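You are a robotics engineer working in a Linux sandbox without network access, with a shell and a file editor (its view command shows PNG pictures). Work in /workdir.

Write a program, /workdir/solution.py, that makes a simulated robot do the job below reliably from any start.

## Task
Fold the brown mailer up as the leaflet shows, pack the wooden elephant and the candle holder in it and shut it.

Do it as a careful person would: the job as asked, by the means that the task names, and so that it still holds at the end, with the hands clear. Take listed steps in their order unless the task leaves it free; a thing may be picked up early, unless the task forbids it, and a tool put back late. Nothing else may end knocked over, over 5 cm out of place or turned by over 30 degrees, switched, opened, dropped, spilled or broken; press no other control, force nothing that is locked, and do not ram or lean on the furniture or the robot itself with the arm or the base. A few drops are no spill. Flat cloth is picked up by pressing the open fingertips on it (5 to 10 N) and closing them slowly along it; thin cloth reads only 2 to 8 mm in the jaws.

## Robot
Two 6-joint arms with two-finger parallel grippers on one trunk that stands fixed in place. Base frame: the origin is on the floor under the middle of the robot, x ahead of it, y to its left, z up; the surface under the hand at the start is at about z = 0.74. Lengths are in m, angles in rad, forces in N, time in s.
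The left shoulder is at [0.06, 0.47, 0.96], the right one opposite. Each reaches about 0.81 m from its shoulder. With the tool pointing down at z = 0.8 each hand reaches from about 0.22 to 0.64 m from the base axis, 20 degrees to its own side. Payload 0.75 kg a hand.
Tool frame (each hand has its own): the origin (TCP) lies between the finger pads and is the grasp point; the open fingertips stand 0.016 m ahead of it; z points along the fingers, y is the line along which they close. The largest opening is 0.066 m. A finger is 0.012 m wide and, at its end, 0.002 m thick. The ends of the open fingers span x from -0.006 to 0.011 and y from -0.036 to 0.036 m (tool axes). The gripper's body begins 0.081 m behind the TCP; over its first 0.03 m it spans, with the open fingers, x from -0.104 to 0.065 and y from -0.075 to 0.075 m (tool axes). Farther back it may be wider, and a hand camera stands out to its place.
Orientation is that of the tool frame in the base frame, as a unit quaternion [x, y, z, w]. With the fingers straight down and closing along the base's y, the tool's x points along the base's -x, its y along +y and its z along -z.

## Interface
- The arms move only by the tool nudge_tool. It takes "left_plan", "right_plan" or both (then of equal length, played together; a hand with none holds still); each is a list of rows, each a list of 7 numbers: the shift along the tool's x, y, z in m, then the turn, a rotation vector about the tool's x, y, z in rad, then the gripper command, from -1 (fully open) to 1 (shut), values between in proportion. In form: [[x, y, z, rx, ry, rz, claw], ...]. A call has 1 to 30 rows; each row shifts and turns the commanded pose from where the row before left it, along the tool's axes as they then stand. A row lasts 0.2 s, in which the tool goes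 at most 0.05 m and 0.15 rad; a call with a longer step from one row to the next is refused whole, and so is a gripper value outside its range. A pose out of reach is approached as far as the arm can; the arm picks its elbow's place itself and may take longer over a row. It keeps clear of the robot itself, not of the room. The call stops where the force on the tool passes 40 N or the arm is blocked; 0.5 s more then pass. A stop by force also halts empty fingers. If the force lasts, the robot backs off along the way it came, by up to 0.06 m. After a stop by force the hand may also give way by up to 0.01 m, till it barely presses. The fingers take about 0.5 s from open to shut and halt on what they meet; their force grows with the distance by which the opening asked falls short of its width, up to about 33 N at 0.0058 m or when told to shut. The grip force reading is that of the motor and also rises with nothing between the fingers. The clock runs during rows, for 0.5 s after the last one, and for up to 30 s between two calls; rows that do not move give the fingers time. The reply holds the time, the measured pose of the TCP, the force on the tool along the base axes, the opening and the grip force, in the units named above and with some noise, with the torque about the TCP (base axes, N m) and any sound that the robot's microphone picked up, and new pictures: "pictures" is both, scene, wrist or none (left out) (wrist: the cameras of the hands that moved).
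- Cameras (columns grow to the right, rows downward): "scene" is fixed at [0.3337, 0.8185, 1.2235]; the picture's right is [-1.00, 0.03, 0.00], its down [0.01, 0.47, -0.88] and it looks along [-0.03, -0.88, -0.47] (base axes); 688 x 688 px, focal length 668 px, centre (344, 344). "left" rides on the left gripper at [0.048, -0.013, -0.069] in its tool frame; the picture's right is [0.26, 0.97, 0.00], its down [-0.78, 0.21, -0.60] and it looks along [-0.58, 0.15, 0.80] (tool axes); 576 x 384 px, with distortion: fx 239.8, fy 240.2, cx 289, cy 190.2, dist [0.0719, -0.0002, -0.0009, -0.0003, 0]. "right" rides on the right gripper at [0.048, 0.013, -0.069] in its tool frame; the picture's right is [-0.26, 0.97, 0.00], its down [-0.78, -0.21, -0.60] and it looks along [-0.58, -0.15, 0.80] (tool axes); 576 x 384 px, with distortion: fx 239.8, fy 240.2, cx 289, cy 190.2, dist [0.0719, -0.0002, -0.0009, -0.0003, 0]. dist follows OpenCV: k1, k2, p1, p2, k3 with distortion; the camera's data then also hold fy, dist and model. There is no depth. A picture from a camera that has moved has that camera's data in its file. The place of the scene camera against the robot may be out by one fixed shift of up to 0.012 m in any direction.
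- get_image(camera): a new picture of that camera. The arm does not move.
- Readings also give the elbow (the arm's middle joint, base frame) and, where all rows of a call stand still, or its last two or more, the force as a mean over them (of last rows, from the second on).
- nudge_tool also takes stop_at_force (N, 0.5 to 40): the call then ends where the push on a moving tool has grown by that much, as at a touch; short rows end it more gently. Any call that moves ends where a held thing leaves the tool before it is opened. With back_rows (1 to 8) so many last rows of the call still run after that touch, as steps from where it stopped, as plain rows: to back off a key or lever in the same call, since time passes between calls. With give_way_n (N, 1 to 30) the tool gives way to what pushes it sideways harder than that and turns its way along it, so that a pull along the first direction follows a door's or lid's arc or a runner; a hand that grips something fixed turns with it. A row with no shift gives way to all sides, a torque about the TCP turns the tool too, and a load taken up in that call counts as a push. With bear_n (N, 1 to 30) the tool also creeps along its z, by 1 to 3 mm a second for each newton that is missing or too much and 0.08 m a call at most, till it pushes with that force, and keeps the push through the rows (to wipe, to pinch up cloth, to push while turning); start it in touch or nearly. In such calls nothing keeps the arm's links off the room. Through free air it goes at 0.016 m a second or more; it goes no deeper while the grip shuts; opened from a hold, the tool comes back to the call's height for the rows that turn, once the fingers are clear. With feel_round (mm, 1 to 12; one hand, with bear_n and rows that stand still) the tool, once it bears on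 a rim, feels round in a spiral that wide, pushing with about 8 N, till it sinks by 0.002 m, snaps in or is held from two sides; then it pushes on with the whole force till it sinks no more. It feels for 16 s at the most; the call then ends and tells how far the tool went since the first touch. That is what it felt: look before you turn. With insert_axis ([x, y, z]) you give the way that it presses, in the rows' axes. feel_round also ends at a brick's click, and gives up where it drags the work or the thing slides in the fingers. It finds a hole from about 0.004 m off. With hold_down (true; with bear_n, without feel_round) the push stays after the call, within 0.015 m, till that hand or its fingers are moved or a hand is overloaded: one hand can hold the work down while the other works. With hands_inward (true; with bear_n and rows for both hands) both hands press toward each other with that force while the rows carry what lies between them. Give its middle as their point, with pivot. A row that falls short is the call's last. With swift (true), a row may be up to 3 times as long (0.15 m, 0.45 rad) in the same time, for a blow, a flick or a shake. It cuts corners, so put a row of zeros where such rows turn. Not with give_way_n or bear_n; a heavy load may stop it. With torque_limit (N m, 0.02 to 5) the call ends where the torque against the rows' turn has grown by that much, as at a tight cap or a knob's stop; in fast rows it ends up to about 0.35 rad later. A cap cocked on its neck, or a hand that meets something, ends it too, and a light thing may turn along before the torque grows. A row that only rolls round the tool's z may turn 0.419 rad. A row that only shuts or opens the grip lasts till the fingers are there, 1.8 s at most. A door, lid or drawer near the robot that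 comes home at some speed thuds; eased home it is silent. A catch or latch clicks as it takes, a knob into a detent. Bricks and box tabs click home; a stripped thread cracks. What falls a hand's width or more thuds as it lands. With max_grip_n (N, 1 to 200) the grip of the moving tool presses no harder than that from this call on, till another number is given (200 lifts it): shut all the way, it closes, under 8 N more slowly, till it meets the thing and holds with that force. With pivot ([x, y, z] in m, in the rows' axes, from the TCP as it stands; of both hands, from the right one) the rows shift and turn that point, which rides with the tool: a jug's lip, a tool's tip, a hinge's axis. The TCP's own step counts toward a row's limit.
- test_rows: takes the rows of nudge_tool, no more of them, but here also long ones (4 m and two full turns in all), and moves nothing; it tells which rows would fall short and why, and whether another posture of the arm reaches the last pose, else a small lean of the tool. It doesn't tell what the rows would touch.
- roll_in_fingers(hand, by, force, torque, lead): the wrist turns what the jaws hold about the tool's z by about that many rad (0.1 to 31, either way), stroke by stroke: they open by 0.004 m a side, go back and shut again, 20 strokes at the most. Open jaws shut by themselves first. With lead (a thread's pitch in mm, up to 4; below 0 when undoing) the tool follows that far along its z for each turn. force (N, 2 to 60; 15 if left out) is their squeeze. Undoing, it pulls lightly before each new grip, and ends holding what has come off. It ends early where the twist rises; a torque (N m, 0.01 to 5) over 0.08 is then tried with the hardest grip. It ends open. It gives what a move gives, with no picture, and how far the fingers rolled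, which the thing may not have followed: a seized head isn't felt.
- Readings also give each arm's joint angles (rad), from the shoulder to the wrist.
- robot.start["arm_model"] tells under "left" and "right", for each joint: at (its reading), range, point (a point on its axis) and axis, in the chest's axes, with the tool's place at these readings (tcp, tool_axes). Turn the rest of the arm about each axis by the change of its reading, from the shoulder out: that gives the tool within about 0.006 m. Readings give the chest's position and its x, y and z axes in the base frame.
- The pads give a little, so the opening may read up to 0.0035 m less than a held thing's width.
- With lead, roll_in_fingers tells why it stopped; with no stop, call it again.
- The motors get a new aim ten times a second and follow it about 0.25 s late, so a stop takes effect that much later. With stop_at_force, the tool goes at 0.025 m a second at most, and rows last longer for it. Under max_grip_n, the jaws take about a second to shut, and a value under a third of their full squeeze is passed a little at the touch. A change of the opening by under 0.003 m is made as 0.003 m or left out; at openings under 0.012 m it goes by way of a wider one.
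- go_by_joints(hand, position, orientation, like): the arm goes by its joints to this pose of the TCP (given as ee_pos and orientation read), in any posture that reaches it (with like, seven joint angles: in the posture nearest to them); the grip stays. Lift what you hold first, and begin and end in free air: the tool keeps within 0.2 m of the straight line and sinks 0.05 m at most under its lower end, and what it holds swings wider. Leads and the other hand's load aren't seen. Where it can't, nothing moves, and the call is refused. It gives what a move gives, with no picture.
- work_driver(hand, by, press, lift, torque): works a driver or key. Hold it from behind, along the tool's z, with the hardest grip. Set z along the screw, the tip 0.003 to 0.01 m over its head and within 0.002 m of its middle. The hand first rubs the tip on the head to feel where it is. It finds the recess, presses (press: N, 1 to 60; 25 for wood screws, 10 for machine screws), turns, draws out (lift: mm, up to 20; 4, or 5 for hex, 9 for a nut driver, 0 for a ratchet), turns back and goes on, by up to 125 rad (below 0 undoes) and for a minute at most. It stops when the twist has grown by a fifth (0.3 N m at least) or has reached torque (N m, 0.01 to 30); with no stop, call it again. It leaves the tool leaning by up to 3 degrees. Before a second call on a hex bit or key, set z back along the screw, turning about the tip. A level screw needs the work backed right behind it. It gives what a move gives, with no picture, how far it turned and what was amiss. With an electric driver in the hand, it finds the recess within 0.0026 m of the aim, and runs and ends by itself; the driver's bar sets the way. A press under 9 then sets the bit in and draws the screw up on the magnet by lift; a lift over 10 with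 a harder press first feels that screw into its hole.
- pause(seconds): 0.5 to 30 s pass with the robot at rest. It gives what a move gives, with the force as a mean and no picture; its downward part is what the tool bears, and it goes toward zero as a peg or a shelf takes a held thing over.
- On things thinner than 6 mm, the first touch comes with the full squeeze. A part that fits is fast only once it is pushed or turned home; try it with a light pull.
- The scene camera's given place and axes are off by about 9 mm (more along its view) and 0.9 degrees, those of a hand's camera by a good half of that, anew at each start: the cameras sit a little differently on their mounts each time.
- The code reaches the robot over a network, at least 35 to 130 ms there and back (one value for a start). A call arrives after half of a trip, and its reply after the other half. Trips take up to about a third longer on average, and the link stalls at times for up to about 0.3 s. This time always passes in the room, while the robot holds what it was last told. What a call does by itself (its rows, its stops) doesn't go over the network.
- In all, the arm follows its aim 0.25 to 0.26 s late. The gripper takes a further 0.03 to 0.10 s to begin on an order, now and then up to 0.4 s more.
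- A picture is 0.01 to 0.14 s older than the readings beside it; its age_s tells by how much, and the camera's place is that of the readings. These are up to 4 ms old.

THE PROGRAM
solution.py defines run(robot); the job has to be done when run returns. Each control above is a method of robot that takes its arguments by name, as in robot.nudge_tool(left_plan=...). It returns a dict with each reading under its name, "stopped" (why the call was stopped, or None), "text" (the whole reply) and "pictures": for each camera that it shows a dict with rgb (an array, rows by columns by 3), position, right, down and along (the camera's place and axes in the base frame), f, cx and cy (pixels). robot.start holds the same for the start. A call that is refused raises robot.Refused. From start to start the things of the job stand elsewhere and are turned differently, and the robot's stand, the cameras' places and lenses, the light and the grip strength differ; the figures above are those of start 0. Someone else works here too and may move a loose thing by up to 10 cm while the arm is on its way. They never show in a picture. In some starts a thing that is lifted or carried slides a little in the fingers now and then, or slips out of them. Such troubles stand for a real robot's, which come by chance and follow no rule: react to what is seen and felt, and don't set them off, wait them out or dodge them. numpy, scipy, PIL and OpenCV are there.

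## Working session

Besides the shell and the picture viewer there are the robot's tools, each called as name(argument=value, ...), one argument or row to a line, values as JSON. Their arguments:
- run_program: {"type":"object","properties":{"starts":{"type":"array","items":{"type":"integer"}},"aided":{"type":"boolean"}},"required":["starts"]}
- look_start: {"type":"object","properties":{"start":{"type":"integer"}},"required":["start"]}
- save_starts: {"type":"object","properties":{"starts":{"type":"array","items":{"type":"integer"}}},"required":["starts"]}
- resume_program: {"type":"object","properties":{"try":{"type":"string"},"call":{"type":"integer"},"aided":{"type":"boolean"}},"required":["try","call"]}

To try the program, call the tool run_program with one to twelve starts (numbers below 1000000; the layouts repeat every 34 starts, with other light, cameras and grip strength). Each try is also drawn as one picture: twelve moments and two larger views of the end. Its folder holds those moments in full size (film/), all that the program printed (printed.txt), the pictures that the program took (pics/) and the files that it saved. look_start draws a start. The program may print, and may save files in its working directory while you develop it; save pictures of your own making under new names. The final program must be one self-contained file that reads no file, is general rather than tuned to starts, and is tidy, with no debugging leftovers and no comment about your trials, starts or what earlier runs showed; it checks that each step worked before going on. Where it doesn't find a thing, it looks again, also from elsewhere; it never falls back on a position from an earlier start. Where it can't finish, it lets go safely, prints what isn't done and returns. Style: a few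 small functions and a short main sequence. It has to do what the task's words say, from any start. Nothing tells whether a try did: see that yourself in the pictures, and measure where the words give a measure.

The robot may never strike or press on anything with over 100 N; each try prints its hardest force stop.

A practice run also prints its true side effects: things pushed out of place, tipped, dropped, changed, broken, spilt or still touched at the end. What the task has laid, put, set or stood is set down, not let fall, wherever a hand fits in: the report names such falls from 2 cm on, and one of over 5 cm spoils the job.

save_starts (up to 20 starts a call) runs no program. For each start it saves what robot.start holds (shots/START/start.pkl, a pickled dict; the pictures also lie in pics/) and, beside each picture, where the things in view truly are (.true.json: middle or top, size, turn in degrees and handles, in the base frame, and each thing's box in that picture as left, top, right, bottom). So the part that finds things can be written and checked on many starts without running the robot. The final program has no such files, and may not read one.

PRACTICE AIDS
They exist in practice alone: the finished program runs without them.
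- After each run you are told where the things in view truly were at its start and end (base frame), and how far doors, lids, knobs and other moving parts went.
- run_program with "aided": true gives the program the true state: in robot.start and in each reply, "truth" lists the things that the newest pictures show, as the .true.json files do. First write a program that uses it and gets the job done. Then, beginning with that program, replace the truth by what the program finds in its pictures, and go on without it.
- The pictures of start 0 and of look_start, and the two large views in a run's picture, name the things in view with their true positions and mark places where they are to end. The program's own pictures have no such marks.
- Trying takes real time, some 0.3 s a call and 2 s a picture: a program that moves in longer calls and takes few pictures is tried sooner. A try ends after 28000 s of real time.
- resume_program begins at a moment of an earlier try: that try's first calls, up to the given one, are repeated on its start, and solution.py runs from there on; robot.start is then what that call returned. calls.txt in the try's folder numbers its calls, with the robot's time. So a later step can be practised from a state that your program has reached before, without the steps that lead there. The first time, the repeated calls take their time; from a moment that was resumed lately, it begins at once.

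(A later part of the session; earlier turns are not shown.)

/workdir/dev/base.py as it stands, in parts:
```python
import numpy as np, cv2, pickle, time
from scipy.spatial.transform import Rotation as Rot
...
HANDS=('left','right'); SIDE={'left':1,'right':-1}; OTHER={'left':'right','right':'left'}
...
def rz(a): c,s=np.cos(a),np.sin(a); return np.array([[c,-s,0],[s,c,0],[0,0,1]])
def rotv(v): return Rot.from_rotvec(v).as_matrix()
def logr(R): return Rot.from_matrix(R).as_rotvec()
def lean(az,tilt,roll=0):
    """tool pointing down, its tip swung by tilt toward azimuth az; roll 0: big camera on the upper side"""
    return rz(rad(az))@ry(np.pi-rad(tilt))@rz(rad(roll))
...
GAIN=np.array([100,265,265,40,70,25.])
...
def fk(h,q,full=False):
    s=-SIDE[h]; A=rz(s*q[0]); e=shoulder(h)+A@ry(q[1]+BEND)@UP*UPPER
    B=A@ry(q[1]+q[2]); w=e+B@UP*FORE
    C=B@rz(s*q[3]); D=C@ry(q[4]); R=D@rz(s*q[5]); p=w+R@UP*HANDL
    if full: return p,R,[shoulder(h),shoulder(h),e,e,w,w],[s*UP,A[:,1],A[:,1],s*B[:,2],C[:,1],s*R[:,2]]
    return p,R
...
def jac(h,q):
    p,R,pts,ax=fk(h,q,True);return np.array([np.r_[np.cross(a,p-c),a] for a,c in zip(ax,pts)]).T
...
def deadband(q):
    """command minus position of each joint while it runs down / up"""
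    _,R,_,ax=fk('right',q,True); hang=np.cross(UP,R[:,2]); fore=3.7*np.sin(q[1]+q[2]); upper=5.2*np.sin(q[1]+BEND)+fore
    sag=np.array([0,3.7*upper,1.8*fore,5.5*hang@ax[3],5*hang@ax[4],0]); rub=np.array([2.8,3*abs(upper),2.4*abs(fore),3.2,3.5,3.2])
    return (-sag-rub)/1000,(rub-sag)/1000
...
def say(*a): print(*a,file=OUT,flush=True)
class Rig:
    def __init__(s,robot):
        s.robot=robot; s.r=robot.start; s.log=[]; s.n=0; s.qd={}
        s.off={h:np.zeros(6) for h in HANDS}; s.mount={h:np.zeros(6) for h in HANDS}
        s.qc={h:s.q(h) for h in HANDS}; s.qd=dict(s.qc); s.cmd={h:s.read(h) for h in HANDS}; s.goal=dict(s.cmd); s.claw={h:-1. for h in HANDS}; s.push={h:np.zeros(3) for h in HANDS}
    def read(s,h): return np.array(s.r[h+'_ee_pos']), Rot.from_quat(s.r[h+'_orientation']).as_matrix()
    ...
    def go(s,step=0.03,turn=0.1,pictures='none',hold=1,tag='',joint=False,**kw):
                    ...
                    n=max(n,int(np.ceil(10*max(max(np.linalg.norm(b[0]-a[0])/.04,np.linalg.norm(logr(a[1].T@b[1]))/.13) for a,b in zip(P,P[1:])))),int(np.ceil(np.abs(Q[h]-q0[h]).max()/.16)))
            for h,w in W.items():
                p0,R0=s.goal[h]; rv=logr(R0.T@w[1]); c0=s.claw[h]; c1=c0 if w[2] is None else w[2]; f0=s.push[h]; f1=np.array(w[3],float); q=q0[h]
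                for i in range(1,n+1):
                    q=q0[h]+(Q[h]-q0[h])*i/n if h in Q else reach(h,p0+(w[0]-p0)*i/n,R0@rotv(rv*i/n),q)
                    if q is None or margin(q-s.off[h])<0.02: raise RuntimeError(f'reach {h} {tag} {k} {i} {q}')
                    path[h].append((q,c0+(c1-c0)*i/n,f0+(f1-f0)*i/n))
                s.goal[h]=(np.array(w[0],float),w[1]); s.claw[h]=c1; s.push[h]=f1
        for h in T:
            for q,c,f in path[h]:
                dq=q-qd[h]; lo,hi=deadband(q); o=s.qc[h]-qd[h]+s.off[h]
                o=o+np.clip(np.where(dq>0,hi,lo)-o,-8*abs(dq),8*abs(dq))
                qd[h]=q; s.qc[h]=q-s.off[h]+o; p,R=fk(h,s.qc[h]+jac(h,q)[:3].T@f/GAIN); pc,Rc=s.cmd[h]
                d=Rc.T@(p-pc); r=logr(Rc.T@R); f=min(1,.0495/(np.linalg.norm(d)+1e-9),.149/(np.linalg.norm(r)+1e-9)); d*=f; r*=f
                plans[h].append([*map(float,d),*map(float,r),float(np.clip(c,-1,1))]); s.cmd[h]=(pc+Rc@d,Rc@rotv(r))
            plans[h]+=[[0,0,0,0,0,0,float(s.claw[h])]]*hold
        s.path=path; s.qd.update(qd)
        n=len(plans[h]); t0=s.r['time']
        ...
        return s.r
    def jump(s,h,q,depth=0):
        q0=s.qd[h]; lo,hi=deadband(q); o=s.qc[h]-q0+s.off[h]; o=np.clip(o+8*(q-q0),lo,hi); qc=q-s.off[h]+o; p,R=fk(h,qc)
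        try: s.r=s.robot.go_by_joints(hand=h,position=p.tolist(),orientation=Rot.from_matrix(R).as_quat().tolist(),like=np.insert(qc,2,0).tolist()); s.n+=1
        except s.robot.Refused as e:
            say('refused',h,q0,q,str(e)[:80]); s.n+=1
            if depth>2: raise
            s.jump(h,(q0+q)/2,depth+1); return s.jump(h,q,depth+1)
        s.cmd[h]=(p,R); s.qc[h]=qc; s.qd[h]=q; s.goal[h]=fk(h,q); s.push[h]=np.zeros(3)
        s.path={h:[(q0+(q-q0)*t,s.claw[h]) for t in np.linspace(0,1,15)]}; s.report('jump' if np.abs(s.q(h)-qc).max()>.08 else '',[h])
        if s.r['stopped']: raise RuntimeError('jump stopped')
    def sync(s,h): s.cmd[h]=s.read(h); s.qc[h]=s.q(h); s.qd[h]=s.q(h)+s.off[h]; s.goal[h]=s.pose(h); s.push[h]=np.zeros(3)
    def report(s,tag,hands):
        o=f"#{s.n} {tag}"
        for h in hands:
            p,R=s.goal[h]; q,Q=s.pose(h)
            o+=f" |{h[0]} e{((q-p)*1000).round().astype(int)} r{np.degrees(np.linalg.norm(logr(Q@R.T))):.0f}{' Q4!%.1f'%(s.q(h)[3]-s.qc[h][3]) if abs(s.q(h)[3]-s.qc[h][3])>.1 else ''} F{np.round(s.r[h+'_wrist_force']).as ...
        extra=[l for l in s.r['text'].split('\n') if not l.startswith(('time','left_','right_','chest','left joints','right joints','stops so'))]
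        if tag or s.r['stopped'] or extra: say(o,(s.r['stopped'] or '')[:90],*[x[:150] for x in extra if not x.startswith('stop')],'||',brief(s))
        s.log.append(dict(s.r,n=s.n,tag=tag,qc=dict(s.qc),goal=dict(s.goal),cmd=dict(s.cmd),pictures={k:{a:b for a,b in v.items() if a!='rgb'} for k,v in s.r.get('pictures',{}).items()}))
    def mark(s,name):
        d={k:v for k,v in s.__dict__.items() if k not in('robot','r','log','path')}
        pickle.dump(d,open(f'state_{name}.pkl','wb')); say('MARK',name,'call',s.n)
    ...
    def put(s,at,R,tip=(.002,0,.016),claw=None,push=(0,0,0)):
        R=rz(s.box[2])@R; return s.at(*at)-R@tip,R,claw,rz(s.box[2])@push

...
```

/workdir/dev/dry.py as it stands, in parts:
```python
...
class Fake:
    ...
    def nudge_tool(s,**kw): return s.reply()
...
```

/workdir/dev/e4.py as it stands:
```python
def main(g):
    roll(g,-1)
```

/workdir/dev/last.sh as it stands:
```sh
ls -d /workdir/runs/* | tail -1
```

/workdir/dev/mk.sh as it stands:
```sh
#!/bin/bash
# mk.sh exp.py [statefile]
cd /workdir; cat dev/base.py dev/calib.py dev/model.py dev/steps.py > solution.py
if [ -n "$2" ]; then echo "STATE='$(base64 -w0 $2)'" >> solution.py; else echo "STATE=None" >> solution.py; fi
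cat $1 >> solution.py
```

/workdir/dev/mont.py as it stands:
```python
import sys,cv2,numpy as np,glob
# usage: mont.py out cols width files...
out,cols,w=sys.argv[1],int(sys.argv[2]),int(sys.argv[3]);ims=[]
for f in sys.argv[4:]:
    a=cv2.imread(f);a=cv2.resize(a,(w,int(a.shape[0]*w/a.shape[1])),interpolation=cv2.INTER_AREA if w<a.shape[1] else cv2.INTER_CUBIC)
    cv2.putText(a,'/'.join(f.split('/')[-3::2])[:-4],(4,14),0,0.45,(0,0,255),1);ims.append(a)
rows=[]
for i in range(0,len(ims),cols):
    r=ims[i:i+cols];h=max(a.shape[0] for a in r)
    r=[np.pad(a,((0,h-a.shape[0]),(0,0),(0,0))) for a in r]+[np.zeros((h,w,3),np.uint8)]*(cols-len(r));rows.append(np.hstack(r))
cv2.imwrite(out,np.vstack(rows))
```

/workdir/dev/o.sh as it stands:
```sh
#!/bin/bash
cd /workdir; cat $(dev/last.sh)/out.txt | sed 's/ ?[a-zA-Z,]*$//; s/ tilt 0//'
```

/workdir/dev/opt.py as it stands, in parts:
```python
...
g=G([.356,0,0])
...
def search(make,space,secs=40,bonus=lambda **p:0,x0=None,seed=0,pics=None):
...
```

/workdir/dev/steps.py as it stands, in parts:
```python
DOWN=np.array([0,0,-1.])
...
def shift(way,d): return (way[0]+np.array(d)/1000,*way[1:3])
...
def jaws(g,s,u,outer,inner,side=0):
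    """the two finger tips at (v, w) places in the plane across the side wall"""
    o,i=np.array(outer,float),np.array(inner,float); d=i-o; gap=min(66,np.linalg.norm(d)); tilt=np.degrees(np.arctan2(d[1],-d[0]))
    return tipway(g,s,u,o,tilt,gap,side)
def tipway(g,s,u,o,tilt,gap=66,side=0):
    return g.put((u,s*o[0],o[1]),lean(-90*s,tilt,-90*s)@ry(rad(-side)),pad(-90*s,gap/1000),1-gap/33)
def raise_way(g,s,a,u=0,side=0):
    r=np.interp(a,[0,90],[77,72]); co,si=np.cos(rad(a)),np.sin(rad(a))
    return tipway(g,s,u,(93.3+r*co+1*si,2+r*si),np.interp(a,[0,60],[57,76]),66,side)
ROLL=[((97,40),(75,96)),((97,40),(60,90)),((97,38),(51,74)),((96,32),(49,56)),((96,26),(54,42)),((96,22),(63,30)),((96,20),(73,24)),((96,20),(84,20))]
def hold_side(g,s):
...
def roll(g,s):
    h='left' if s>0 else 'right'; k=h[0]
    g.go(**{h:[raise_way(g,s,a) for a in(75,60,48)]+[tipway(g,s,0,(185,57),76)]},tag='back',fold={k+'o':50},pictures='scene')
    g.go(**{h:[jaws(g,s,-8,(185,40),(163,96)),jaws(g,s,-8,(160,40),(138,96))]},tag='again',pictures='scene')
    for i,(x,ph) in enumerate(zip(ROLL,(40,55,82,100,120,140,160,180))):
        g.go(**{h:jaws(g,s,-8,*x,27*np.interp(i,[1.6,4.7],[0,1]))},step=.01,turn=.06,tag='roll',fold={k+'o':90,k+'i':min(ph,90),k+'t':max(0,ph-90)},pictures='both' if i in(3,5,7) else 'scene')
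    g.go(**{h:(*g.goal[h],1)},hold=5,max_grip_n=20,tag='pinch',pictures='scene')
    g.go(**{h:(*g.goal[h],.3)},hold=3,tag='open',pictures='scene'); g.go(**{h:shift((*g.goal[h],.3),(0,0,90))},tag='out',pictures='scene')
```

```bash
cd /workdir; python - <<'E'
s=open('dev/base.py').read()
a=s.index("        for h in T:\n            for q,c,f in path[h]:"); b=s.index("    def jump(")
s=s[:a]+'''        aims={h:[] for h in T}
        for h in T:
            for q,c,f in path[h]:
                dq=q-qd[h]; lo,hi=deadband(q); o=s.qc[h]-qd[h]+s.off[h]
                o=o+np.clip(np.where(dq>0,hi,lo)-o,-8*abs(dq),8*abs(dq))
                qd[h]=q; s.qc[h]=q-s.off[h]+o; aims[h].append((*fk(h,s.qc[h]+jac(h,q)[:3].T@f/GAIN),c))
            aims[h]+=[aims[h][-1]]*hold
        s.path=path; s.qd.update(qd)
        while len(aims[h]):
            before=dict(s.cmd); plans={k+'_plan':s.rows(k,v[:30]) for k,v in aims.items()}
            s.r=s.robot.nudge_tool(**plans,pictures=pictures if len(aims[h])<=30 else 'none',**kw); s.n+=1; done=30
            why=s.r['stopped'] or ''
            if 'left the tool' in why:
                done=int(re.search(r'row (\\d+)',why).group(1))-1; say('  slipped in row',done+1)
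                for k in HANDS:
                    aims.setdefault(k,[(*before[k],s.claw[k])]*len(aims[h])); s.cmd[k]=s.read(k)
            elif why or 'out of reach' in s.r['text']:
                s.report(tag,T)
                for h in HANDS: s.sync(h)
                if 'stop_at_force' in kw and 'out of reach' not in s.r['text']: return s.r
                raise RuntimeError('stopped')
            aims={k:v[done:] for k,v in aims.items()}
        s.report(tag,T)
        return s.r
    def rows(s,h,aims):
        out=[]
        for p,R,c in aims:
            pc,Rc=s.cmd[h]; d=Rc.T@(p-pc); r=logr(Rc.T@R); f=min(1,.0495/(np.linalg.norm(d)+1e-9),.149/(np.linalg.norm(r)+1e-9)); d*=f; r*=f
            out.append([*map(float,d),*map(float,r),float(np.clip(c,-1,1))]); s.cmd[h]=(pc+Rc@d,Rc@rotv(r))
        return out
'''+s[b:]
s=s.replace("import numpy as np, cv2, pickle, time","import numpy as np, cv2, pickle, time, re")
open('dev/base.py','w').write(s)
E
dev/mk.sh dev/e4.py runs/038_start5/state_p7.pkl; python dev/dry.py | tail -1
```

```text
10 pinch (1) r.finger/rfe=0@0 r.finger/ro=0@0 r.finger/rt=0@0
```

resume_program(
  try="038_start5",
  call=205,
  aided=true,
)

```text
start 5: the program ran to its end; ended at 511 s after 14 calls; force stops 0; side effects: gift box is still touched; picture: runs/041_start5/film.png
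truly, at the start (base frame, m): brown mailer middle [0.315, -0.041, 0.741], turned -87.0 degrees; wooden elephant middle [0.385, 0.263, 0.748], turned -159.0 degrees; brown mailer inside top [0.319, -0.04, 0.743], turned -87.0 degrees; candle holder middle [0.342, -0.339, 0.75], turned -90.0 degrees; brown mailer right inner wall middle [0.325, -0.231, 0.741], turned to 0.0 degrees (shut 90.0, open 0.0); brown mailer right wall top middle [0.323, -0.198, 0.741], turned to 0.0 degrees (shut 90.0, open 0.0); brown mailer right back ear middle [0.409, -0.152, 0.741], turned to 0.0 degrees (shut 90.0, open 0.0); brown mailer right outer wall middle [0.321, -0.164, 0.741], turned to -0.0 degrees (shut 90.0, open 0.0); brown mailer right lid wing middle [0.498, -0.136, 0.741], turned to 0.0 degrees (shut 90.0, open 0.0); brown mailer right front ear middle [0.233, -0.161, 0.741], turned to -0.0 degrees (shut 90.0, open 0.0); brown mailer left outer wall middle [0.308, 0.083, 0.741], turned to -0.0 degrees (shut 90.0, open 0.0); brown mailer left wall top middle [0.306, 0.117, 0.741], turned to 0.0 degrees (shut 90.0, open 0.0); brown mailer left front ear middle [0.22, 0.071, 0.741], turned to -0.0 degrees (shut 90.0, open 0.0); brown mailer left inner wall middle [0.304, 0.15, 0.741], turned to 0.0 degrees (shut 90.0, open 0.0); brown mailer back wall middle [0.404, -0.036, 0.741], turned to -0.0 degrees (shut 90.0, open 0.0); brown mailer left back ear middle [0.397, 0.08, 0.741], turned to 0.0 degrees (shut 90.0, open 0.0)
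truly, at the end (base frame, m): brown mailer middle [0.401, 0.005, 0.741], turned -89.0 degrees; wooden elephant middle [0.265, 0.448, 0.748], turned -160.0 degrees; brown mailer inside top [0.405, 0.005, 0.743], turned -89.0 degrees; candle holder middle [0.264, -0.451, 0.75], turned -90.0 degrees; brown mailer left front ear middle [0.361, 0.094, 0.775], turned to 91.6 degrees (shut 90.0, open 0.0); brown mailer left back ear middle [0.438, 0.096, 0.775], turned to 89.3 degrees (shut 90.0, open 0.0); brown mailer right inner wall middle [0.403, -0.104, 0.814], turned to 72.4 degrees (shut 90.0, open 0.0); brown mailer front wall middle [0.337, 0.004, 0.771], turned to 79.6 degrees (shut 90.0, open 0.0); brown mailer left outer wall middle [0.399, 0.129, 0.742], turned to 0.1 degrees (shut 90.0, open 0.0); brown mailer right lid wing middle [0.476, -0.098, 0.86], turned to 14.3 degrees (shut 90.0, open 0.0); brown mailer back wall middle [0.465, 0.006, 0.772], turned to 80.6 degrees (shut 90.0, open 0.0); brown mailer right wall top middle [0.403, -0.127, 0.793], turned to 19.7 degrees (shut 90.0, open 0.0); brown mailer right front ear middle [0.364, -0.086, 0.775], turned to 89.2 degrees (shut 90.0, open 0.0); brown mailer left wall top middle [0.399, 0.163, 0.742], turned to -0.0 degrees (shut 90.0, open 0.0); brown mailer right back ear middle [0.441, -0.088, 0.775], turned to 81.3 degrees (shut 90.0, open 0.0); brown mailer right outer wall middle [0.403, -0.107, 0.766], turned to 51.8 degrees (shut 90.0, open 0.0)
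truly, parts that move: brown mailer right inner wall turns from 90 (shut) to 0 (open) degrees: 0 at the start, 0 to 127 on the way, 72.4 at the end; brown mailer right wall top turns from 90 (shut) to 0 (open) degrees: 0 at the start, 0 to 45.1 on the way, 19.7 at the end; brown mailer right back ear turns from 90 (shut) to 0 (open) degrees: 0 at the start, 0 to 100.3 on the way, 81.3 at the end; brown mailer right outer wall turns from 90 (shut) to 0 (open) degrees: -0 at the start, -0 to 92.3 on the way, 51.8 at the end; brown mailer right lid wing turns from 90 (shut) to 0 (open) degrees: 0 at the start, 0 to 14.3 on the way, 14.3 at the end; brown mailer right front ear turns from 90 (shut) to 0 (open) degrees: -0 at the start, -0 to 102 on the way, 89.2 at the end; brown mailer left outer wall turns from 90 (shut) to 0 (open) degrees: -0 at the start, -0 to 0.1 on the way, 0.1 at the end; brown mailer left wall top turns from 90 (shut) to 0 (open) degrees: 0 at the start, 0 to 0 on the way, -0 at the end
```

```bash
cd /workdir; dev/o.sh | tail -12
```

```text
#208 roll |r e[ 0 -1 -1] r0 F[-6 -6  5] w60  || [0.402, 0.005, 0.741] 1 rbe=88 ro=85 rt=4 ri=45
#209 roll |r e[ 0  0 -1] r0 F[ 0 -2 -4] w60  || rbe=91 ro=90 rt=6 ri=54
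#210 roll |r e[2 1 1] r0 F[ 0 -2 -4] w58  || rbe=100 ro=92 rt=11 ri=70
#211 roll |r e[3 2 4] r1 F[-2 -4  0] w52  || rbe=95 ri=92
#212 roll |r e[5 2 7] r1 F[ 1 -1 10] w44  || rbe=100 ri=110
  slipped in row 3
#214 roll |r e[5 1 8] r1 F[ 0 -5  1] w34  || [0.403, 0.006, 0.741] 1 rfe=90 rbe=90 ro=90 rt=14 ri=127
#215 roll |r e[ 3  3 11] r1 F[-4 -7  2] w26  || [0.402, 0.005, 0.741] 1 rt=26 ri=125
#216 roll |r e[ 2  6 12] r2 F[-2 -4  0] w20  || [0.401, 0.005, 0.741] 1 rt=36
#217 pinch |r e[ 2  4 12] r1 F[ -6 -10   6] w14  || rt=45
#218 open |r e[ 2  5 12] r2 F[-1 -1  3] w23  || B=81 rt=40 ri=120
#219 out |r e[-1  4 13] r2 F[ 1  0 -6] w23  || rbe=81 ro=52 rt=20 ri=72
```

```bash
cd /workdir; python - <<'E'
import pickle,numpy as np
L=pickle.load(open('runs/041_start5/log.pkl','rb'))
for x in L[5:]: print(x['n'],x['left_ee_pos'],x['left_wrist_force'],x['right_ee_pos'],x['cmd']['right'][0].round(4),x['right_gripper_force'],x['text'].split('\n')[-1][:60])
E
python dev/mont.py pics/a.png 2 1100 $(ls runs/041_start5/pics/*_scene.png | tail -4 | head -2) $(ls runs/041_start5/pics/*_right.png | tail -2)
```

```text
211 [0.3903, 0.0613, 0.7612] [2.0, -0.4, 19.1] [0.3977, -0.0738, 0.7993] [ 0.4012 -0.0676  0.816 ] 1.8 chest axes: [[1.0, 0.0, 0.0002], [0.0, 1.0, 0.0001], [-0.000
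212 [0.3903, 0.0613, 0.7612] [1.6, -2.0, 17.8] [0.4005, -0.0775, 0.7924] [ 0.3955 -0.0772  0.7876] 2.0 chest axes: [[1.0, 0.0, 0.0003], [0.0, 1.0, 0.0001], [-0.000
214 [0.3903, 0.0614, 0.7611] [8.4, -8.4, 12.8] [0.4019, -0.0819, 0.7873] [ 0.3995 -0.078   0.7847] 2.8 chest axes: [[1.0, 0.0, 0.0001], [0.0, 1.0, 0.0], [-0.0001, 
215 [0.3895, 0.0614, 0.7611] [7.2, -6.9, 13.1] [0.4004, -0.0836, 0.7863] [ 0.399  -0.0821  0.781 ] 10.6 chest axes: [[1.0, 0.0, 0.0001], [0.0, 1.0, 0.0], [-0.0001, 
216 [0.3893, 0.0613, 0.7611] [6.6, -6.7, 12.8] [0.3993, -0.0836, 0.787] [ 0.3987 -0.085   0.7804] 21.4 chest axes: [[1.0, 0.0, 0.0001], [0.0, 1.0, 0.0], [-0.0001, 
217 [0.3894, 0.0615, 0.7611] [4.5, -5.7, 10.0] [0.3996, -0.0859, 0.7867] [ 0.3987 -0.085   0.7804] 22.0 chest axes: [[1.0, 0.0, 0.0002], [0.0, 1.0, 0.0001], [-0.000
218 [0.3893, 0.0615, 0.7611] [6.2, -6.0, 11.2] [0.399, -0.0843, 0.787] [ 0.3987 -0.085   0.7804] 0.3 chest axes: [[1.0, 0.0, 0.0001], [0.0, 1.0, 0.0001], [-0.000
219 [0.389, 0.0616, 0.7611] [4.6, -4.7, 13.3] [0.3956, -0.0861, 0.8776] [ 0.3993 -0.0826  0.8909] 0.1 chest axes: [[1.0, 0.0, 0.0001], [0.0, 1.0, 0.0001], [-0.000
```

View /workdir/pics/a.png

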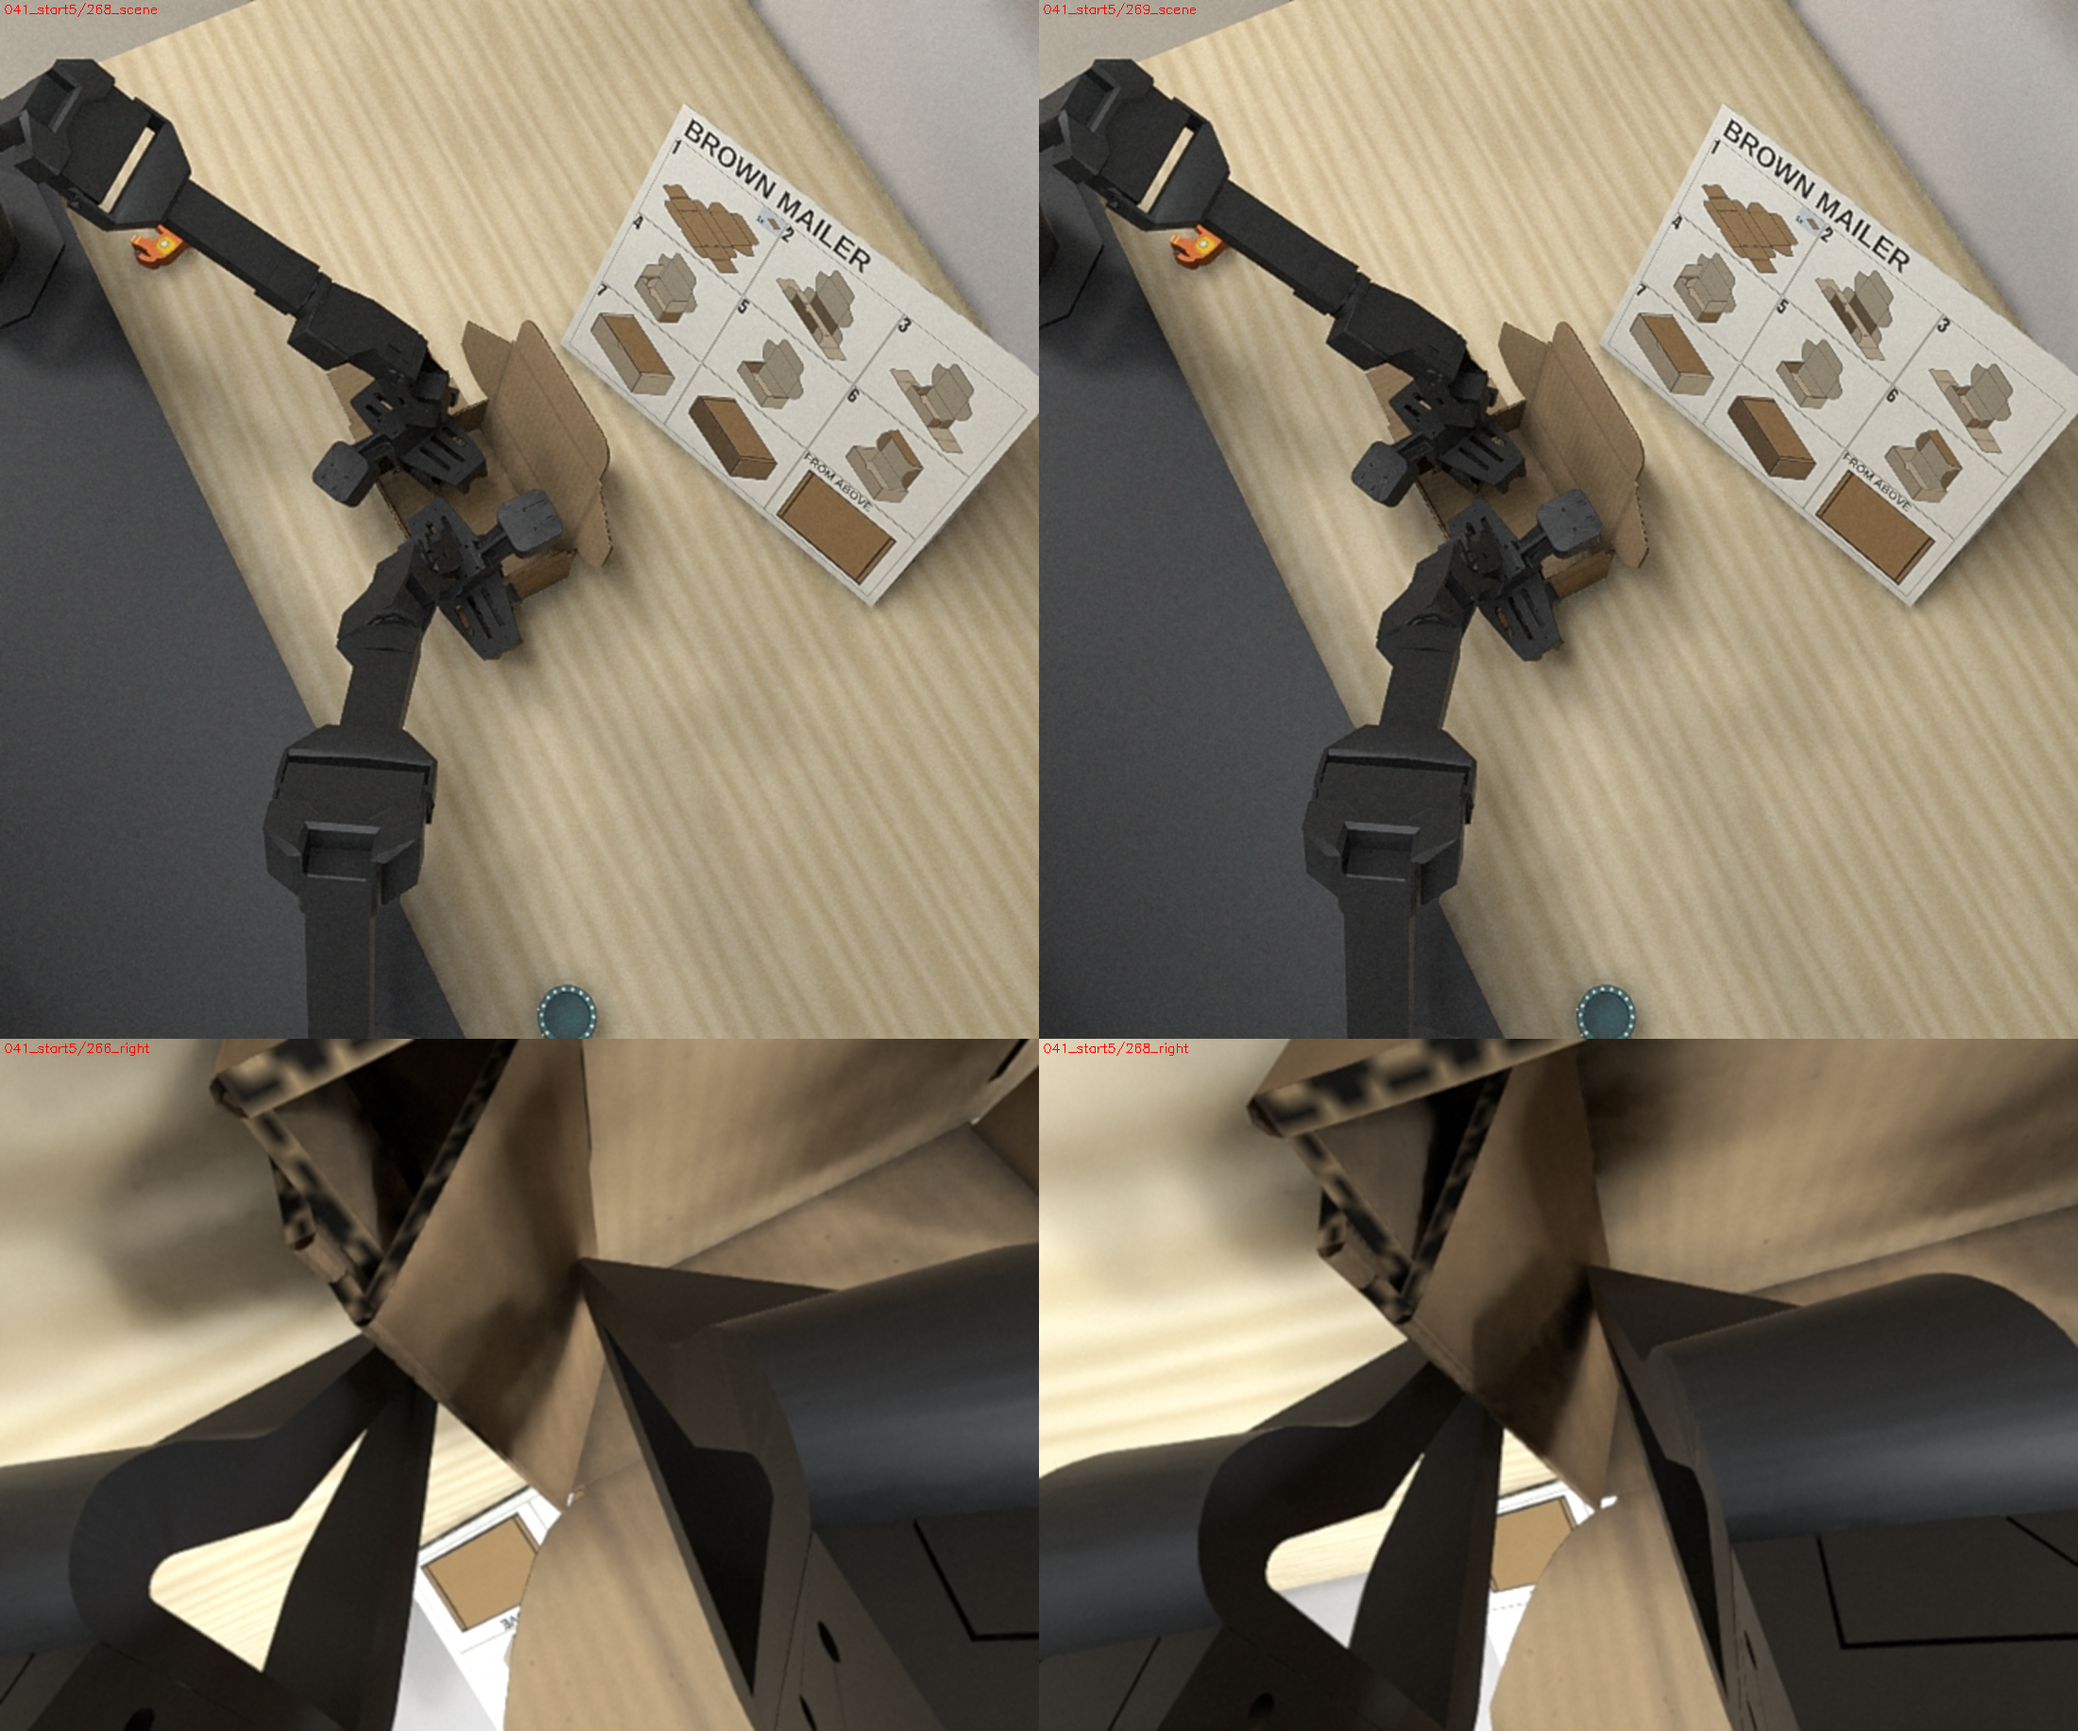

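```bash
cd /workdir; cat > /tmp/t.py <<'E'
NOOUT=1
exec(open('/workdir/dev/base.py').read())
q=np.array([0.953, 0.606, 1.763, -0.721, 0.41, 1.564]);lo,hi=deadband(q);print(lo,hi,(fk('right',q+(lo+hi)/2)[0]-fk('right',q)[0])*1000)
q=np.array([0.82, 0.787, 1.401, 0.255, 0.84, -2.136]);lo,hi=deadband(q);m=(lo+hi)/2;print(m,np.linalg.lstsq(jac('left',q).T,m*GAIN,rcond=None)[0])
E
python /tmp/t.py
```

```text
[-0.0028 -0.0423 -0.0108 -0.0042 -0.0045 -0.0032] [ 0.0028 -0.0044  0.0015  0.0022  0.0025  0.0032] [ 3.3779  4.8539 13.5708]
[ 0.     -0.0272 -0.0054  0.0008 -0.0005  0.    ] [-8.3923  8.9866 14.4457 -1.1676 -1.779   0.4646]
```

```bash
cd /workdir; python - <<'E'
s=open('dev/base.py').read()
s=s.replace("aims.setdefault(k,[(*before[k],s.claw[k])]*len(aims[h])); s.cmd[k]=s.read(k)","aims.setdefault(k,[(*fk(k,s.aim(k)),s.claw[k])]*len(aims[h])); s.rebase(k)")
s=s.replace("before=dict(s.cmd); plans","plans")
s=s.replace("""            pc,Rc=s.cmd[h]; d=Rc.T@(p-pc); r=logr(Rc.T@R); f=min(1,.0495/(np.linalg.norm(d)+1e-9),.149/(np.linalg.norm(r)+1e-9)); d*=f; r*=f
            out""","""            pc,Rc=s.cmd[h]; dp,dR=s.bias[h]; d=Rc.T@(p-dp-pc); r=logr(Rc.T@dR.T@R); f=min(1,.0495/(np.linalg.norm(d)+1e-9),.149/(np.linalg.norm(r)+1e-9)); d*=f; r*=f
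            out""")
s=s.replace("    def sync(s,h): s.cmd[h]=s.read(h); s.qc[h]=s.q(h);","""    def aim(s,h): return s.qc[h]+jac(h,s.qd[h])[:3].T@s.push[h]/GAIN
    def rebase(s,h):
        q=s.q(h); q=q+np.mean(deadband(q),0); (p,R),(P,Q)=s.read(h),fk(h,q); s.cmd[h]=p,R; s.bias[h]=P-p,Q@R.T; return q
    def sync(s,h): s.qc[h]=s.rebase(h);""")
s=s.replace("s.cmd[h]=(p,R); s.qc[h]=qc;","s.cmd[h]=(p,R); s.bias[h]=np.zeros(3),np.eye(3); s.qc[h]=qc;")
s=s.replace("s.log=[]; s.n=0;","s.log=[]; s.bias={h:(np.zeros(3),np.eye(3)) for h in HANDS}; s.n=0;")
open('dev/base.py','w').write(s)
s=open('dev/steps.py').read()
s=s.replace("""    g.go(**{h:(*g.goal[h],1)},hold=5,max_grip_n=20,tag='pinch',pictures='scene')
""","""    g.go(**{h:(*g.goal[h],1)},hold=5,tag='pinch',pictures='scene'); g.mark('p8')
    for f in(5,10,15,20): g.go(**{h:(*g.goal[h],1,DOWN*f)},hold=2,tag='down',pictures='scene')
    g.go(**{h:(*g.goal[h],1)})
""").replace("((96,22),(63,30)),((96,20),(73,24)),((96,20),(84,20))","((96,22),(63,30)),((96,22),(73,24)),((96,24),(84,24))")
open('dev/steps.py','w').write(s)
E
dev/mk.sh dev/e4.py runs/038_start5/state_p7.pkl; python dev/dry.py | tail -1
```

```text
10 pinch (1) r.finger/rfe=0@0 r.finger/ro=0@0 r.finger/rt=0@0 r.finger/ri=0@0
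```

resume_program(
  try="038_start5",
  call=205,
  aided=true,
)

```text
start 5: the program ran to its end; ended at 515 s after 19 calls; force stops 0; side effects: gift box is still touched; picture: runs/042_start5/film.png
truly, at the start (base frame, m): brown mailer middle [0.315, -0.041, 0.741], turned -87.0 degrees; wooden elephant middle [0.385, 0.263, 0.748], turned -159.0 degrees; brown mailer inside top [0.319, -0.04, 0.743], turned -87.0 degrees; candle holder middle [0.342, -0.339, 0.75], turned -90.0 degrees; brown mailer right inner wall middle [0.325, -0.231, 0.741], turned to 0.0 degrees (shut 90.0, open 0.0); brown mailer right wall top middle [0.323, -0.198, 0.741], turned to 0.0 degrees (shut 90.0, open 0.0); brown mailer right back ear middle [0.409, -0.152, 0.741], turned to 0.0 degrees (shut 90.0, open 0.0); brown mailer right outer wall middle [0.321, -0.164, 0.741], turned to -0.0 degrees (shut 90.0, open 0.0); brown mailer right lid wing middle [0.498, -0.136, 0.741], turned to 0.0 degrees (shut 90.0, open 0.0); brown mailer right front ear middle [0.233, -0.161, 0.741], turned to -0.0 degrees (shut 90.0, open 0.0); brown mailer left outer wall middle [0.308, 0.083, 0.741], turned to -0.0 degrees (shut 90.0, open 0.0); brown mailer left wall top middle [0.306, 0.117, 0.741], turned to 0.0 degrees (shut 90.0, open 0.0); brown mailer left front ear middle [0.22, 0.071, 0.741], turned to -0.0 degrees (shut 90.0, open 0.0); brown mailer left inner wall middle [0.304, 0.15, 0.741], turned to 0.0 degrees (shut 90.0, open 0.0); brown mailer back wall middle [0.404, -0.036, 0.741], turned to -0.0 degrees (shut 90.0, open 0.0); brown mailer left back ear middle [0.397, 0.08, 0.741], turned to 0.0 degrees (shut 90.0, open 0.0)
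truly, at the end (base frame, m): brown mailer middle [0.402, 0.005, 0.741], turned -89.0 degrees; wooden elephant middle [0.265, 0.448, 0.748], turned -160.0 degrees; brown mailer inside top [0.406, 0.005, 0.743], turned -89.0 degrees; candle holder middle [0.264, -0.451, 0.75], turned -90.0 degrees; brown mailer left front ear middle [0.362, 0.094, 0.775], turned to 91.7 degrees (shut 90.0, open 0.0); brown mailer right inner wall middle [0.403, -0.1, 0.809], turned to 72.3 degrees (shut 90.0, open 0.0); brown mailer left back ear middle [0.438, 0.096, 0.774], turned to 89.3 degrees (shut 90.0, open 0.0); brown mailer front wall middle [0.337, 0.004, 0.771], turned to 79.6 degrees (shut 90.0, open 0.0); brown mailer left outer wall middle [0.4, 0.129, 0.742], turned to 0.0 degrees (shut 90.0, open 0.0); brown mailer right wall top middle [0.403, -0.127, 0.793], turned to 30.8 degrees (shut 90.0, open 0.0); brown mailer right lid wing middle [0.474, -0.098, 0.86], turned to 14.3 degrees (shut 90.0, open 0.0); brown mailer back wall middle [0.465, 0.006, 0.772], turned to 81.5 degrees (shut 90.0, open 0.0); brown mailer right front ear middle [0.364, -0.086, 0.775], turned to 88.5 degrees (shut 90.0, open 0.0); brown mailer right outer wall middle [0.403, -0.107, 0.766], turned to 51.7 degrees (shut 90.0, open 0.0); brown mailer left wall top middle [0.399, 0.163, 0.742], turned to -0.0 degrees (shut 90.0, open 0.0); brown mailer lid middle [0.478, 0.006, 0.859], turned to 0.0 degrees (shut 90.0, open 0.0)
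truly, parts that move: brown mailer right inner wall turns from 90 (shut) to 0 (open) degrees: 0 at the start, 0 to 127 on the way, 72.3 at the end; brown mailer right wall top turns from 90 (shut) to 0 (open) degrees: 0 at the start, 0 to 59.7 on the way, 30.8 at the end; brown mailer right back ear turns from 90 (shut) to 0 (open) degrees: 0 at the start, 0 to 100.1 on the way, 89.7 at the end; brown mailer right outer wall turns from 90 (shut) to 0 (open) degrees: -0 at the start, -0 to 92.3 on the way, 51.7 at the end; brown mailer right lid wing turns from 90 (shut) to 0 (open) degrees: 0 at the start, 0 to 14.3 on the way, 14.3 at the end; brown mailer right front ear turns from 90 (shut) to 0 (open) degrees: -0 at the start, -0 to 101.9 on the way, 88.5 at the end; brown mailer left outer wall turns from 90 (shut) to 0 (open) degrees: -0 at the start, -0 to -0 on the way, 0 at the end; brown mailer left wall top turns from 90 (shut) to 0 (open) degrees: 0 at the start, 0 to 0 on the way, -0 at the end
```

```bash
cd /workdir; dev/o.sh | tail -14
```

```text
#211 roll |r e[2 1 4] r0 F[-2 -4  0] w53  || rbe=96 ri=92
#212 roll |r e[4 1 7] r1 F[ 1 -1 10] w44  || rbe=100 ri=110
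  slipped in row 4
#214 roll |r e[4 1 7] r1 F[-2 -4 10] w34  || [0.403, 0.005, 0.741] 1 rfe=90 ro=90 rt=15 ri=127
#215 roll |r e[4 3 7] r1 F[ 1 -4  8] w26  || [0.402, 0.005, 0.741] 1 rbe=90 rt=30 ri=124
#216 roll |r e[2 5 5] r1 F[ 1 -2  7] w19  || rt=39
#217 pinch |r e[2 3 4] r1 F[-1 -4  8] w14  || rt=47
MARK p8 call 217
#218 down |r e[3 2 4] r0 F[-1 -4 11] w12  || B=81 rt=52
#219 down |r e[3 0 3] r0 F[ 0 -3 16] w8  || rt=56 ri=122
#220 down |r e[3 0 3] r0 F[ 2  0 22] w8  || rt=58
#221 down |r e[3 0 3] r0 F[ 3  1 25] w8  || F=82 ri=120
#223 open |r e[1 2 1] r0 F[-1  0  4] w23  || rt=51 ri=117
#224 out |r e[-2 -2 -1] r0 F[ 0 -1 -6] w23  || F=80 rfe=88 ro=52 rt=31 ri=72
```

```bash
cd /workdir; cat > /tmp/o6.py <<'E'
exec(open('/workdir/dev/opt.py').read())
g.box[0]=.39
import sys
def make(hu,haz,ht,hr,u,side):
    F=[];fo=dict(B=84,F=84,lid=4,lw=15,rw=15,rfe=88,rbe=88,lfe=88,lbe=88,ro=90,rt=90,ri=90,lo=90,lt=60,li=120);T=['l.lo','l.li','l.lt','l.lfe','l.lbe','r.lo','r.li','r.lt','r.lfe','r.lbe']
    return [({'left':jaws(g,1,u,(96,22),(84,22),side),'right':g.put((hu,89,64),lean(haz,ht,hr),claw=1)},fo,T)]
search(make,dict(hu=(-50,50),haz=(30,130),ht=(10,65),hr=(-180,180),u=(-25,10),side=(20,40)),70,lambda u,ht,**k:u*.1-ht*.05,pics=[0],seed=int(sys.argv[1]))
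E
python /tmp/o6.py 1 & python /tmp/o6.py 0; wait
```

```text
1882 -6.2 {'hu': 24, 'haz': 89, 'ht': 53, 'hr': -89, 'u': 9, 'side': 37}
   r.cam/lid=-4@0 hands=3@0 l.cam/F=5@0 l.cam/lfe=7@0 l.cam/lo=11@0 l.cam/lt=13@0 l.finger/F=13@0 [ 1.1  0.7  1.7 -1.   0.7  1.9] [ 0.8  0.9  1.3 -1.9 -0.6 -0.1]
1846 -6.2 {'hu': 25, 'haz': 88, 'ht': 54, 'hr': -90, 'u': 9, 'side': 37}
   r.cam/lid=-4@0 l.cam/F=5@0 hands=5@0 l.cam/lfe=7@0 l.cam/lo=11@0 l.cam/lt=13@0 l.finger/F=13@0 [ 1.1  0.7  1.7 -1.   0.7  1.9] [ 0.8  0.9  1.3 -1.8 -0.6 -0.2]
```

```bash
cd /workdir; cat >> dev/steps.py <<'E'
def pushed(g,way,f): return (*way[:3],rz(g.box[2])@np.array(f,float))
def roll2(g,s):
    h='left' if s>0 else 'right'; k=h[0]; o=OTHER[h]
    g.go(**{h:[raise_way(g,s,a) for a in(75,60,48)]+[tipway(g,s,0,(185,57),76)]},tag='back',fold={k+'o':50})
    g.go(**{h:[jaws(g,s,-8,(185,40),(163,96)),jaws(g,s,-8,(160,40),(138,96))]},tag='again')
    g.go(**{h:[jaws(g,s,-8,(97,40),(75,96))]},step=.01,tag='roll',fold={k+'o':90})
    g.go(**{h:[jaws(g,s,-8,*x) for x in(((97,40),(60,90)),((97,36),(53,74)),((96,28),(55,58)))]},step=.01,turn=.06,tag='roll',fold={k+'i':100},pictures='scene')
    W=jaws(g,s,-8,(96,24),(78,62))
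    g.go(**{h:[pushed(g,jaws(g,s,-8,(96,25),(66,59)),(0,0,-4)),pushed(g,W,(0,0,-10))]},step=.01,turn=.06,tag='clamp',fold={k+'i':110},pictures='scene'); g.mark('p8')
    P=lambda v,w,t=35,f=(0,0,0):pushed(g,g.put((-12,s*v,w),lean(80*s,t,-80*s),claw=1),f)
    g.go(**{o:[g.exit[o][0],g.exit[o][1],P(-10,60,25),P(45,72,30)]},tag='above')
    for v,w,ph in((50,48,120),(60,34,138),(72,22,162),(83,15,180)): g.go(**{o:P(v,w)},step=.006,tag='tuck',fold={k+'i':90,k+'t':ph-90},pictures='scene')
    g.go(**{o:P(83,15,f=(0,5*s,0))},hold=2,tag='home',pictures='scene')
    for f in(15,20,25): g.go(**{h:pushed(g,W,(0,0,-f))},hold=3,tag='press',pictures='scene')
    g.go(**{o:[P(83,15),P(50,40)]},tag='off',pictures='scene')
    g.go(**{h:[W,shift(W,(0,0,12)),shift(W,(0,s*70,30))]},tag='off',pictures='scene')
E
cat > dev/e4.py <<'E'
def main(g):
    roll2(g,-1)
E
dev/mk.sh dev/e4.py runs/038_start5/state_p7.pkl; python dev/dry.py clamp home
```

```text
calls 221
0 back (5) r.finger/ri=0@2
3 roll (11) r.bigcam/rw=0@10
4 clamp (9) r.finger/ri=0@8 r.finger/rt=1@8
7 tuck (3) hands=20@2
8 tuck (3) l.rail/F=1@2 hands=11@2
9 tuck (3) hands=3@2 l.finger/ri=0@2
```

resume_program(
  try="038_start5",
  call=205,
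  aided=true,
)

```text
start 5: the program ran to its end; ended at 504 s after 9 calls; force stops 1, the hardest at 40 N; side effects: gift box right side is still touched; gift box right inner is still touched; picture: runs/043_start5/film.png
truly, at the start (base frame, m): brown mailer middle [0.315, -0.041, 0.741], turned -87.0 degrees; wooden elephant middle [0.385, 0.263, 0.748], turned -159.0 degrees; brown mailer inside top [0.319, -0.04, 0.743], turned -87.0 degrees; candle holder middle [0.342, -0.339, 0.75], turned -90.0 degrees; brown mailer right inner wall middle [0.325, -0.231, 0.741], turned to 0.0 degrees (shut 90.0, open 0.0); brown mailer right wall top middle [0.323, -0.198, 0.741], turned to 0.0 degrees (shut 90.0, open 0.0); brown mailer right back ear middle [0.409, -0.152, 0.741], turned to 0.0 degrees (shut 90.0, open 0.0); brown mailer right outer wall middle [0.321, -0.164, 0.741], turned to -0.0 degrees (shut 90.0, open 0.0); brown mailer right lid wing middle [0.498, -0.136, 0.741], turned to 0.0 degrees (shut 90.0, open 0.0); brown mailer right front ear middle [0.233, -0.161, 0.741], turned to -0.0 degrees (shut 90.0, open 0.0); brown mailer left outer wall middle [0.308, 0.083, 0.741], turned to -0.0 degrees (shut 90.0, open 0.0); brown mailer left wall top middle [0.306, 0.117, 0.741], turned to 0.0 degrees (shut 90.0, open 0.0); brown mailer left front ear middle [0.22, 0.071, 0.741], turned to -0.0 degrees (shut 90.0, open 0.0); brown mailer left inner wall middle [0.304, 0.15, 0.741], turned to 0.0 degrees (shut 90.0, open 0.0); brown mailer back wall middle [0.404, -0.036, 0.741], turned to -0.0 degrees (shut 90.0, open 0.0); brown mailer left back ear middle [0.397, 0.08, 0.741], turned to 0.0 degrees (shut 90.0, open 0.0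)
truly, at the end (base frame, m): brown mailer middle [0.418, -0.01, 0.743], turned -91.0 degrees; wooden elephant middle [0.265, 0.448, 0.748], turned -160.0 degrees; brown mailer inside top [0.422, -0.011, 0.745], turned -91.0 degrees; candle holder middle [0.264, -0.451, 0.75], turned -90.0 degrees; brown mailer right outer wall middle [0.416, -0.106, 0.772], turned to 86.3 degrees (shut 90.0, open 0.0); brown mailer right wall top middle [0.415, -0.109, 0.806], turned to 3.6 degrees (shut 90.0, open 0.0); brown mailer right inner wall middle [0.416, -0.083, 0.794], turned to 121.9 degrees (shut 90.0, open 0.0); brown mailer right front ear middle [0.378, -0.101, 0.774], turned to 88.7 degrees (shut 90.0, open 0.0); brown mailer right back ear middle [0.454, -0.102, 0.775], turned to 88.7 degrees (shut 90.0, open 0.0); brown mailer front wall middle [0.354, -0.009, 0.773], turned to 81.1 degrees (shut 90.0, open 0.0); brown mailer back wall middle [0.482, -0.012, 0.773], turned to 80.6 degrees (shut 90.0, open 0.0); brown mailer right lid wing middle [0.488, -0.118, 0.86], turned to 14.5 degrees (shut 90.0, open 0.0); brown mailer lid middle [0.496, -0.014, 0.86], turned to -0.2 degrees (shut 90.0, open 0.0); brown mailer left front ear middle [0.382, 0.079, 0.778], turned to 91.6 degrees (shut 90.0, open 0.0); brown mailer left back ear middle [0.458, 0.078, 0.778], turned to 89.3 degrees (shut 90.0, open 0.0); brown mailer left outer wall middle [0.421, 0.114, 0.745], turned to -0.0 degrees (shut 90.0, open 0.0)
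truly, parts that move: brown mailer right inner wall turns from 90 (shut) to 0 (open) degrees: 0 at the start, 0 to 121.9 on the way, 121.9 at the end; brown mailer right wall top turns from 90 (shut) to 0 (open) degrees: 0 at the start, 0 to 12.9 on the way, 3.6 at the end; brown mailer right back ear turns from 90 (shut) to 0 (open) degrees: 0 at the start, 0 to 98.1 on the way, 88.7 at the end; brown mailer right outer wall turns from 90 (shut) to 0 (open) degrees: -0 at the start, -0 to 91.9 on the way, 86.3 at the end; brown mailer right lid wing turns from 90 (shut) to 0 (open) degrees: 0 at the start, 0 to 14.5 on the way, 14.5 at the end; brown mailer right front ear turns from 90 (shut) to 0 (open) degrees: -0 at the start, -0 to 102 on the way, 88.7 at the end; brown mailer left outer wall turns from 90 (shut) to 0 (open) degrees: -0 at the start, -0 to -0 on the way, -0 at the end; brown mailer left wall top turns from 90 (shut) to 0 (open) degrees: 0 at the start, 0 to 0 on the way, -0 at the end
```

```bash
cd /workdir; dev/o.sh | tail -18
```

```text
#206 back |r e[-1  1  0] r0 F[1 1 2] w66  || rbe=81 ro=39 rt=1 ri=36
#207 again |r e[-1  1  0] r0 F[-6 -3  4] w60  || ro=52
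#208 roll |r e[ 0 -1 -1] r0 F[-6 -5  6] w60  || [0.402, 0.005, 0.741] 1 rbe=88 ro=86 rt=4 ri=44
#209 roll |r e[3 1 2] r0 F[-5 -7  6] w51  || rbe=98 ro=92 rt=13 ri=93
#210 clamp |r e[ 1  1 -2] r1 F[ 3  4 13] w46  || rfe=89 rbe=87 ro=82 rt=5 ri=111
MARK p8 call 210
#211 above |l e[-1  1 -2] r0 F[-9 10  2] w0  || [0.402, 0.005, 0.742] 1 tilt 1
#212 tuck |l e[1 1 3] r0 F[0 0 8] w0  || [0.402, 0.005, 0.743] 1 tilt 1
#213 tuck |l e[ 7  3 13] r1 F[-14  25  17] w0  || [0.41, -0.003, 0.742] 1 ro=84 rt=3 ri=116
#214 tuck |l e[14  7 19] r1 F[ 6 -6  1] w0 stopped in row 4 (left hand): the force on the tool passed its limit at 40 N (the readings || [0.418, -0.01, 0.743] -1 tilt 1 B=81 rbe=89 ro=86 ri=122
RuntimeError('stopped') ['run178', 'main467', 'roll2460', 'go130']
```

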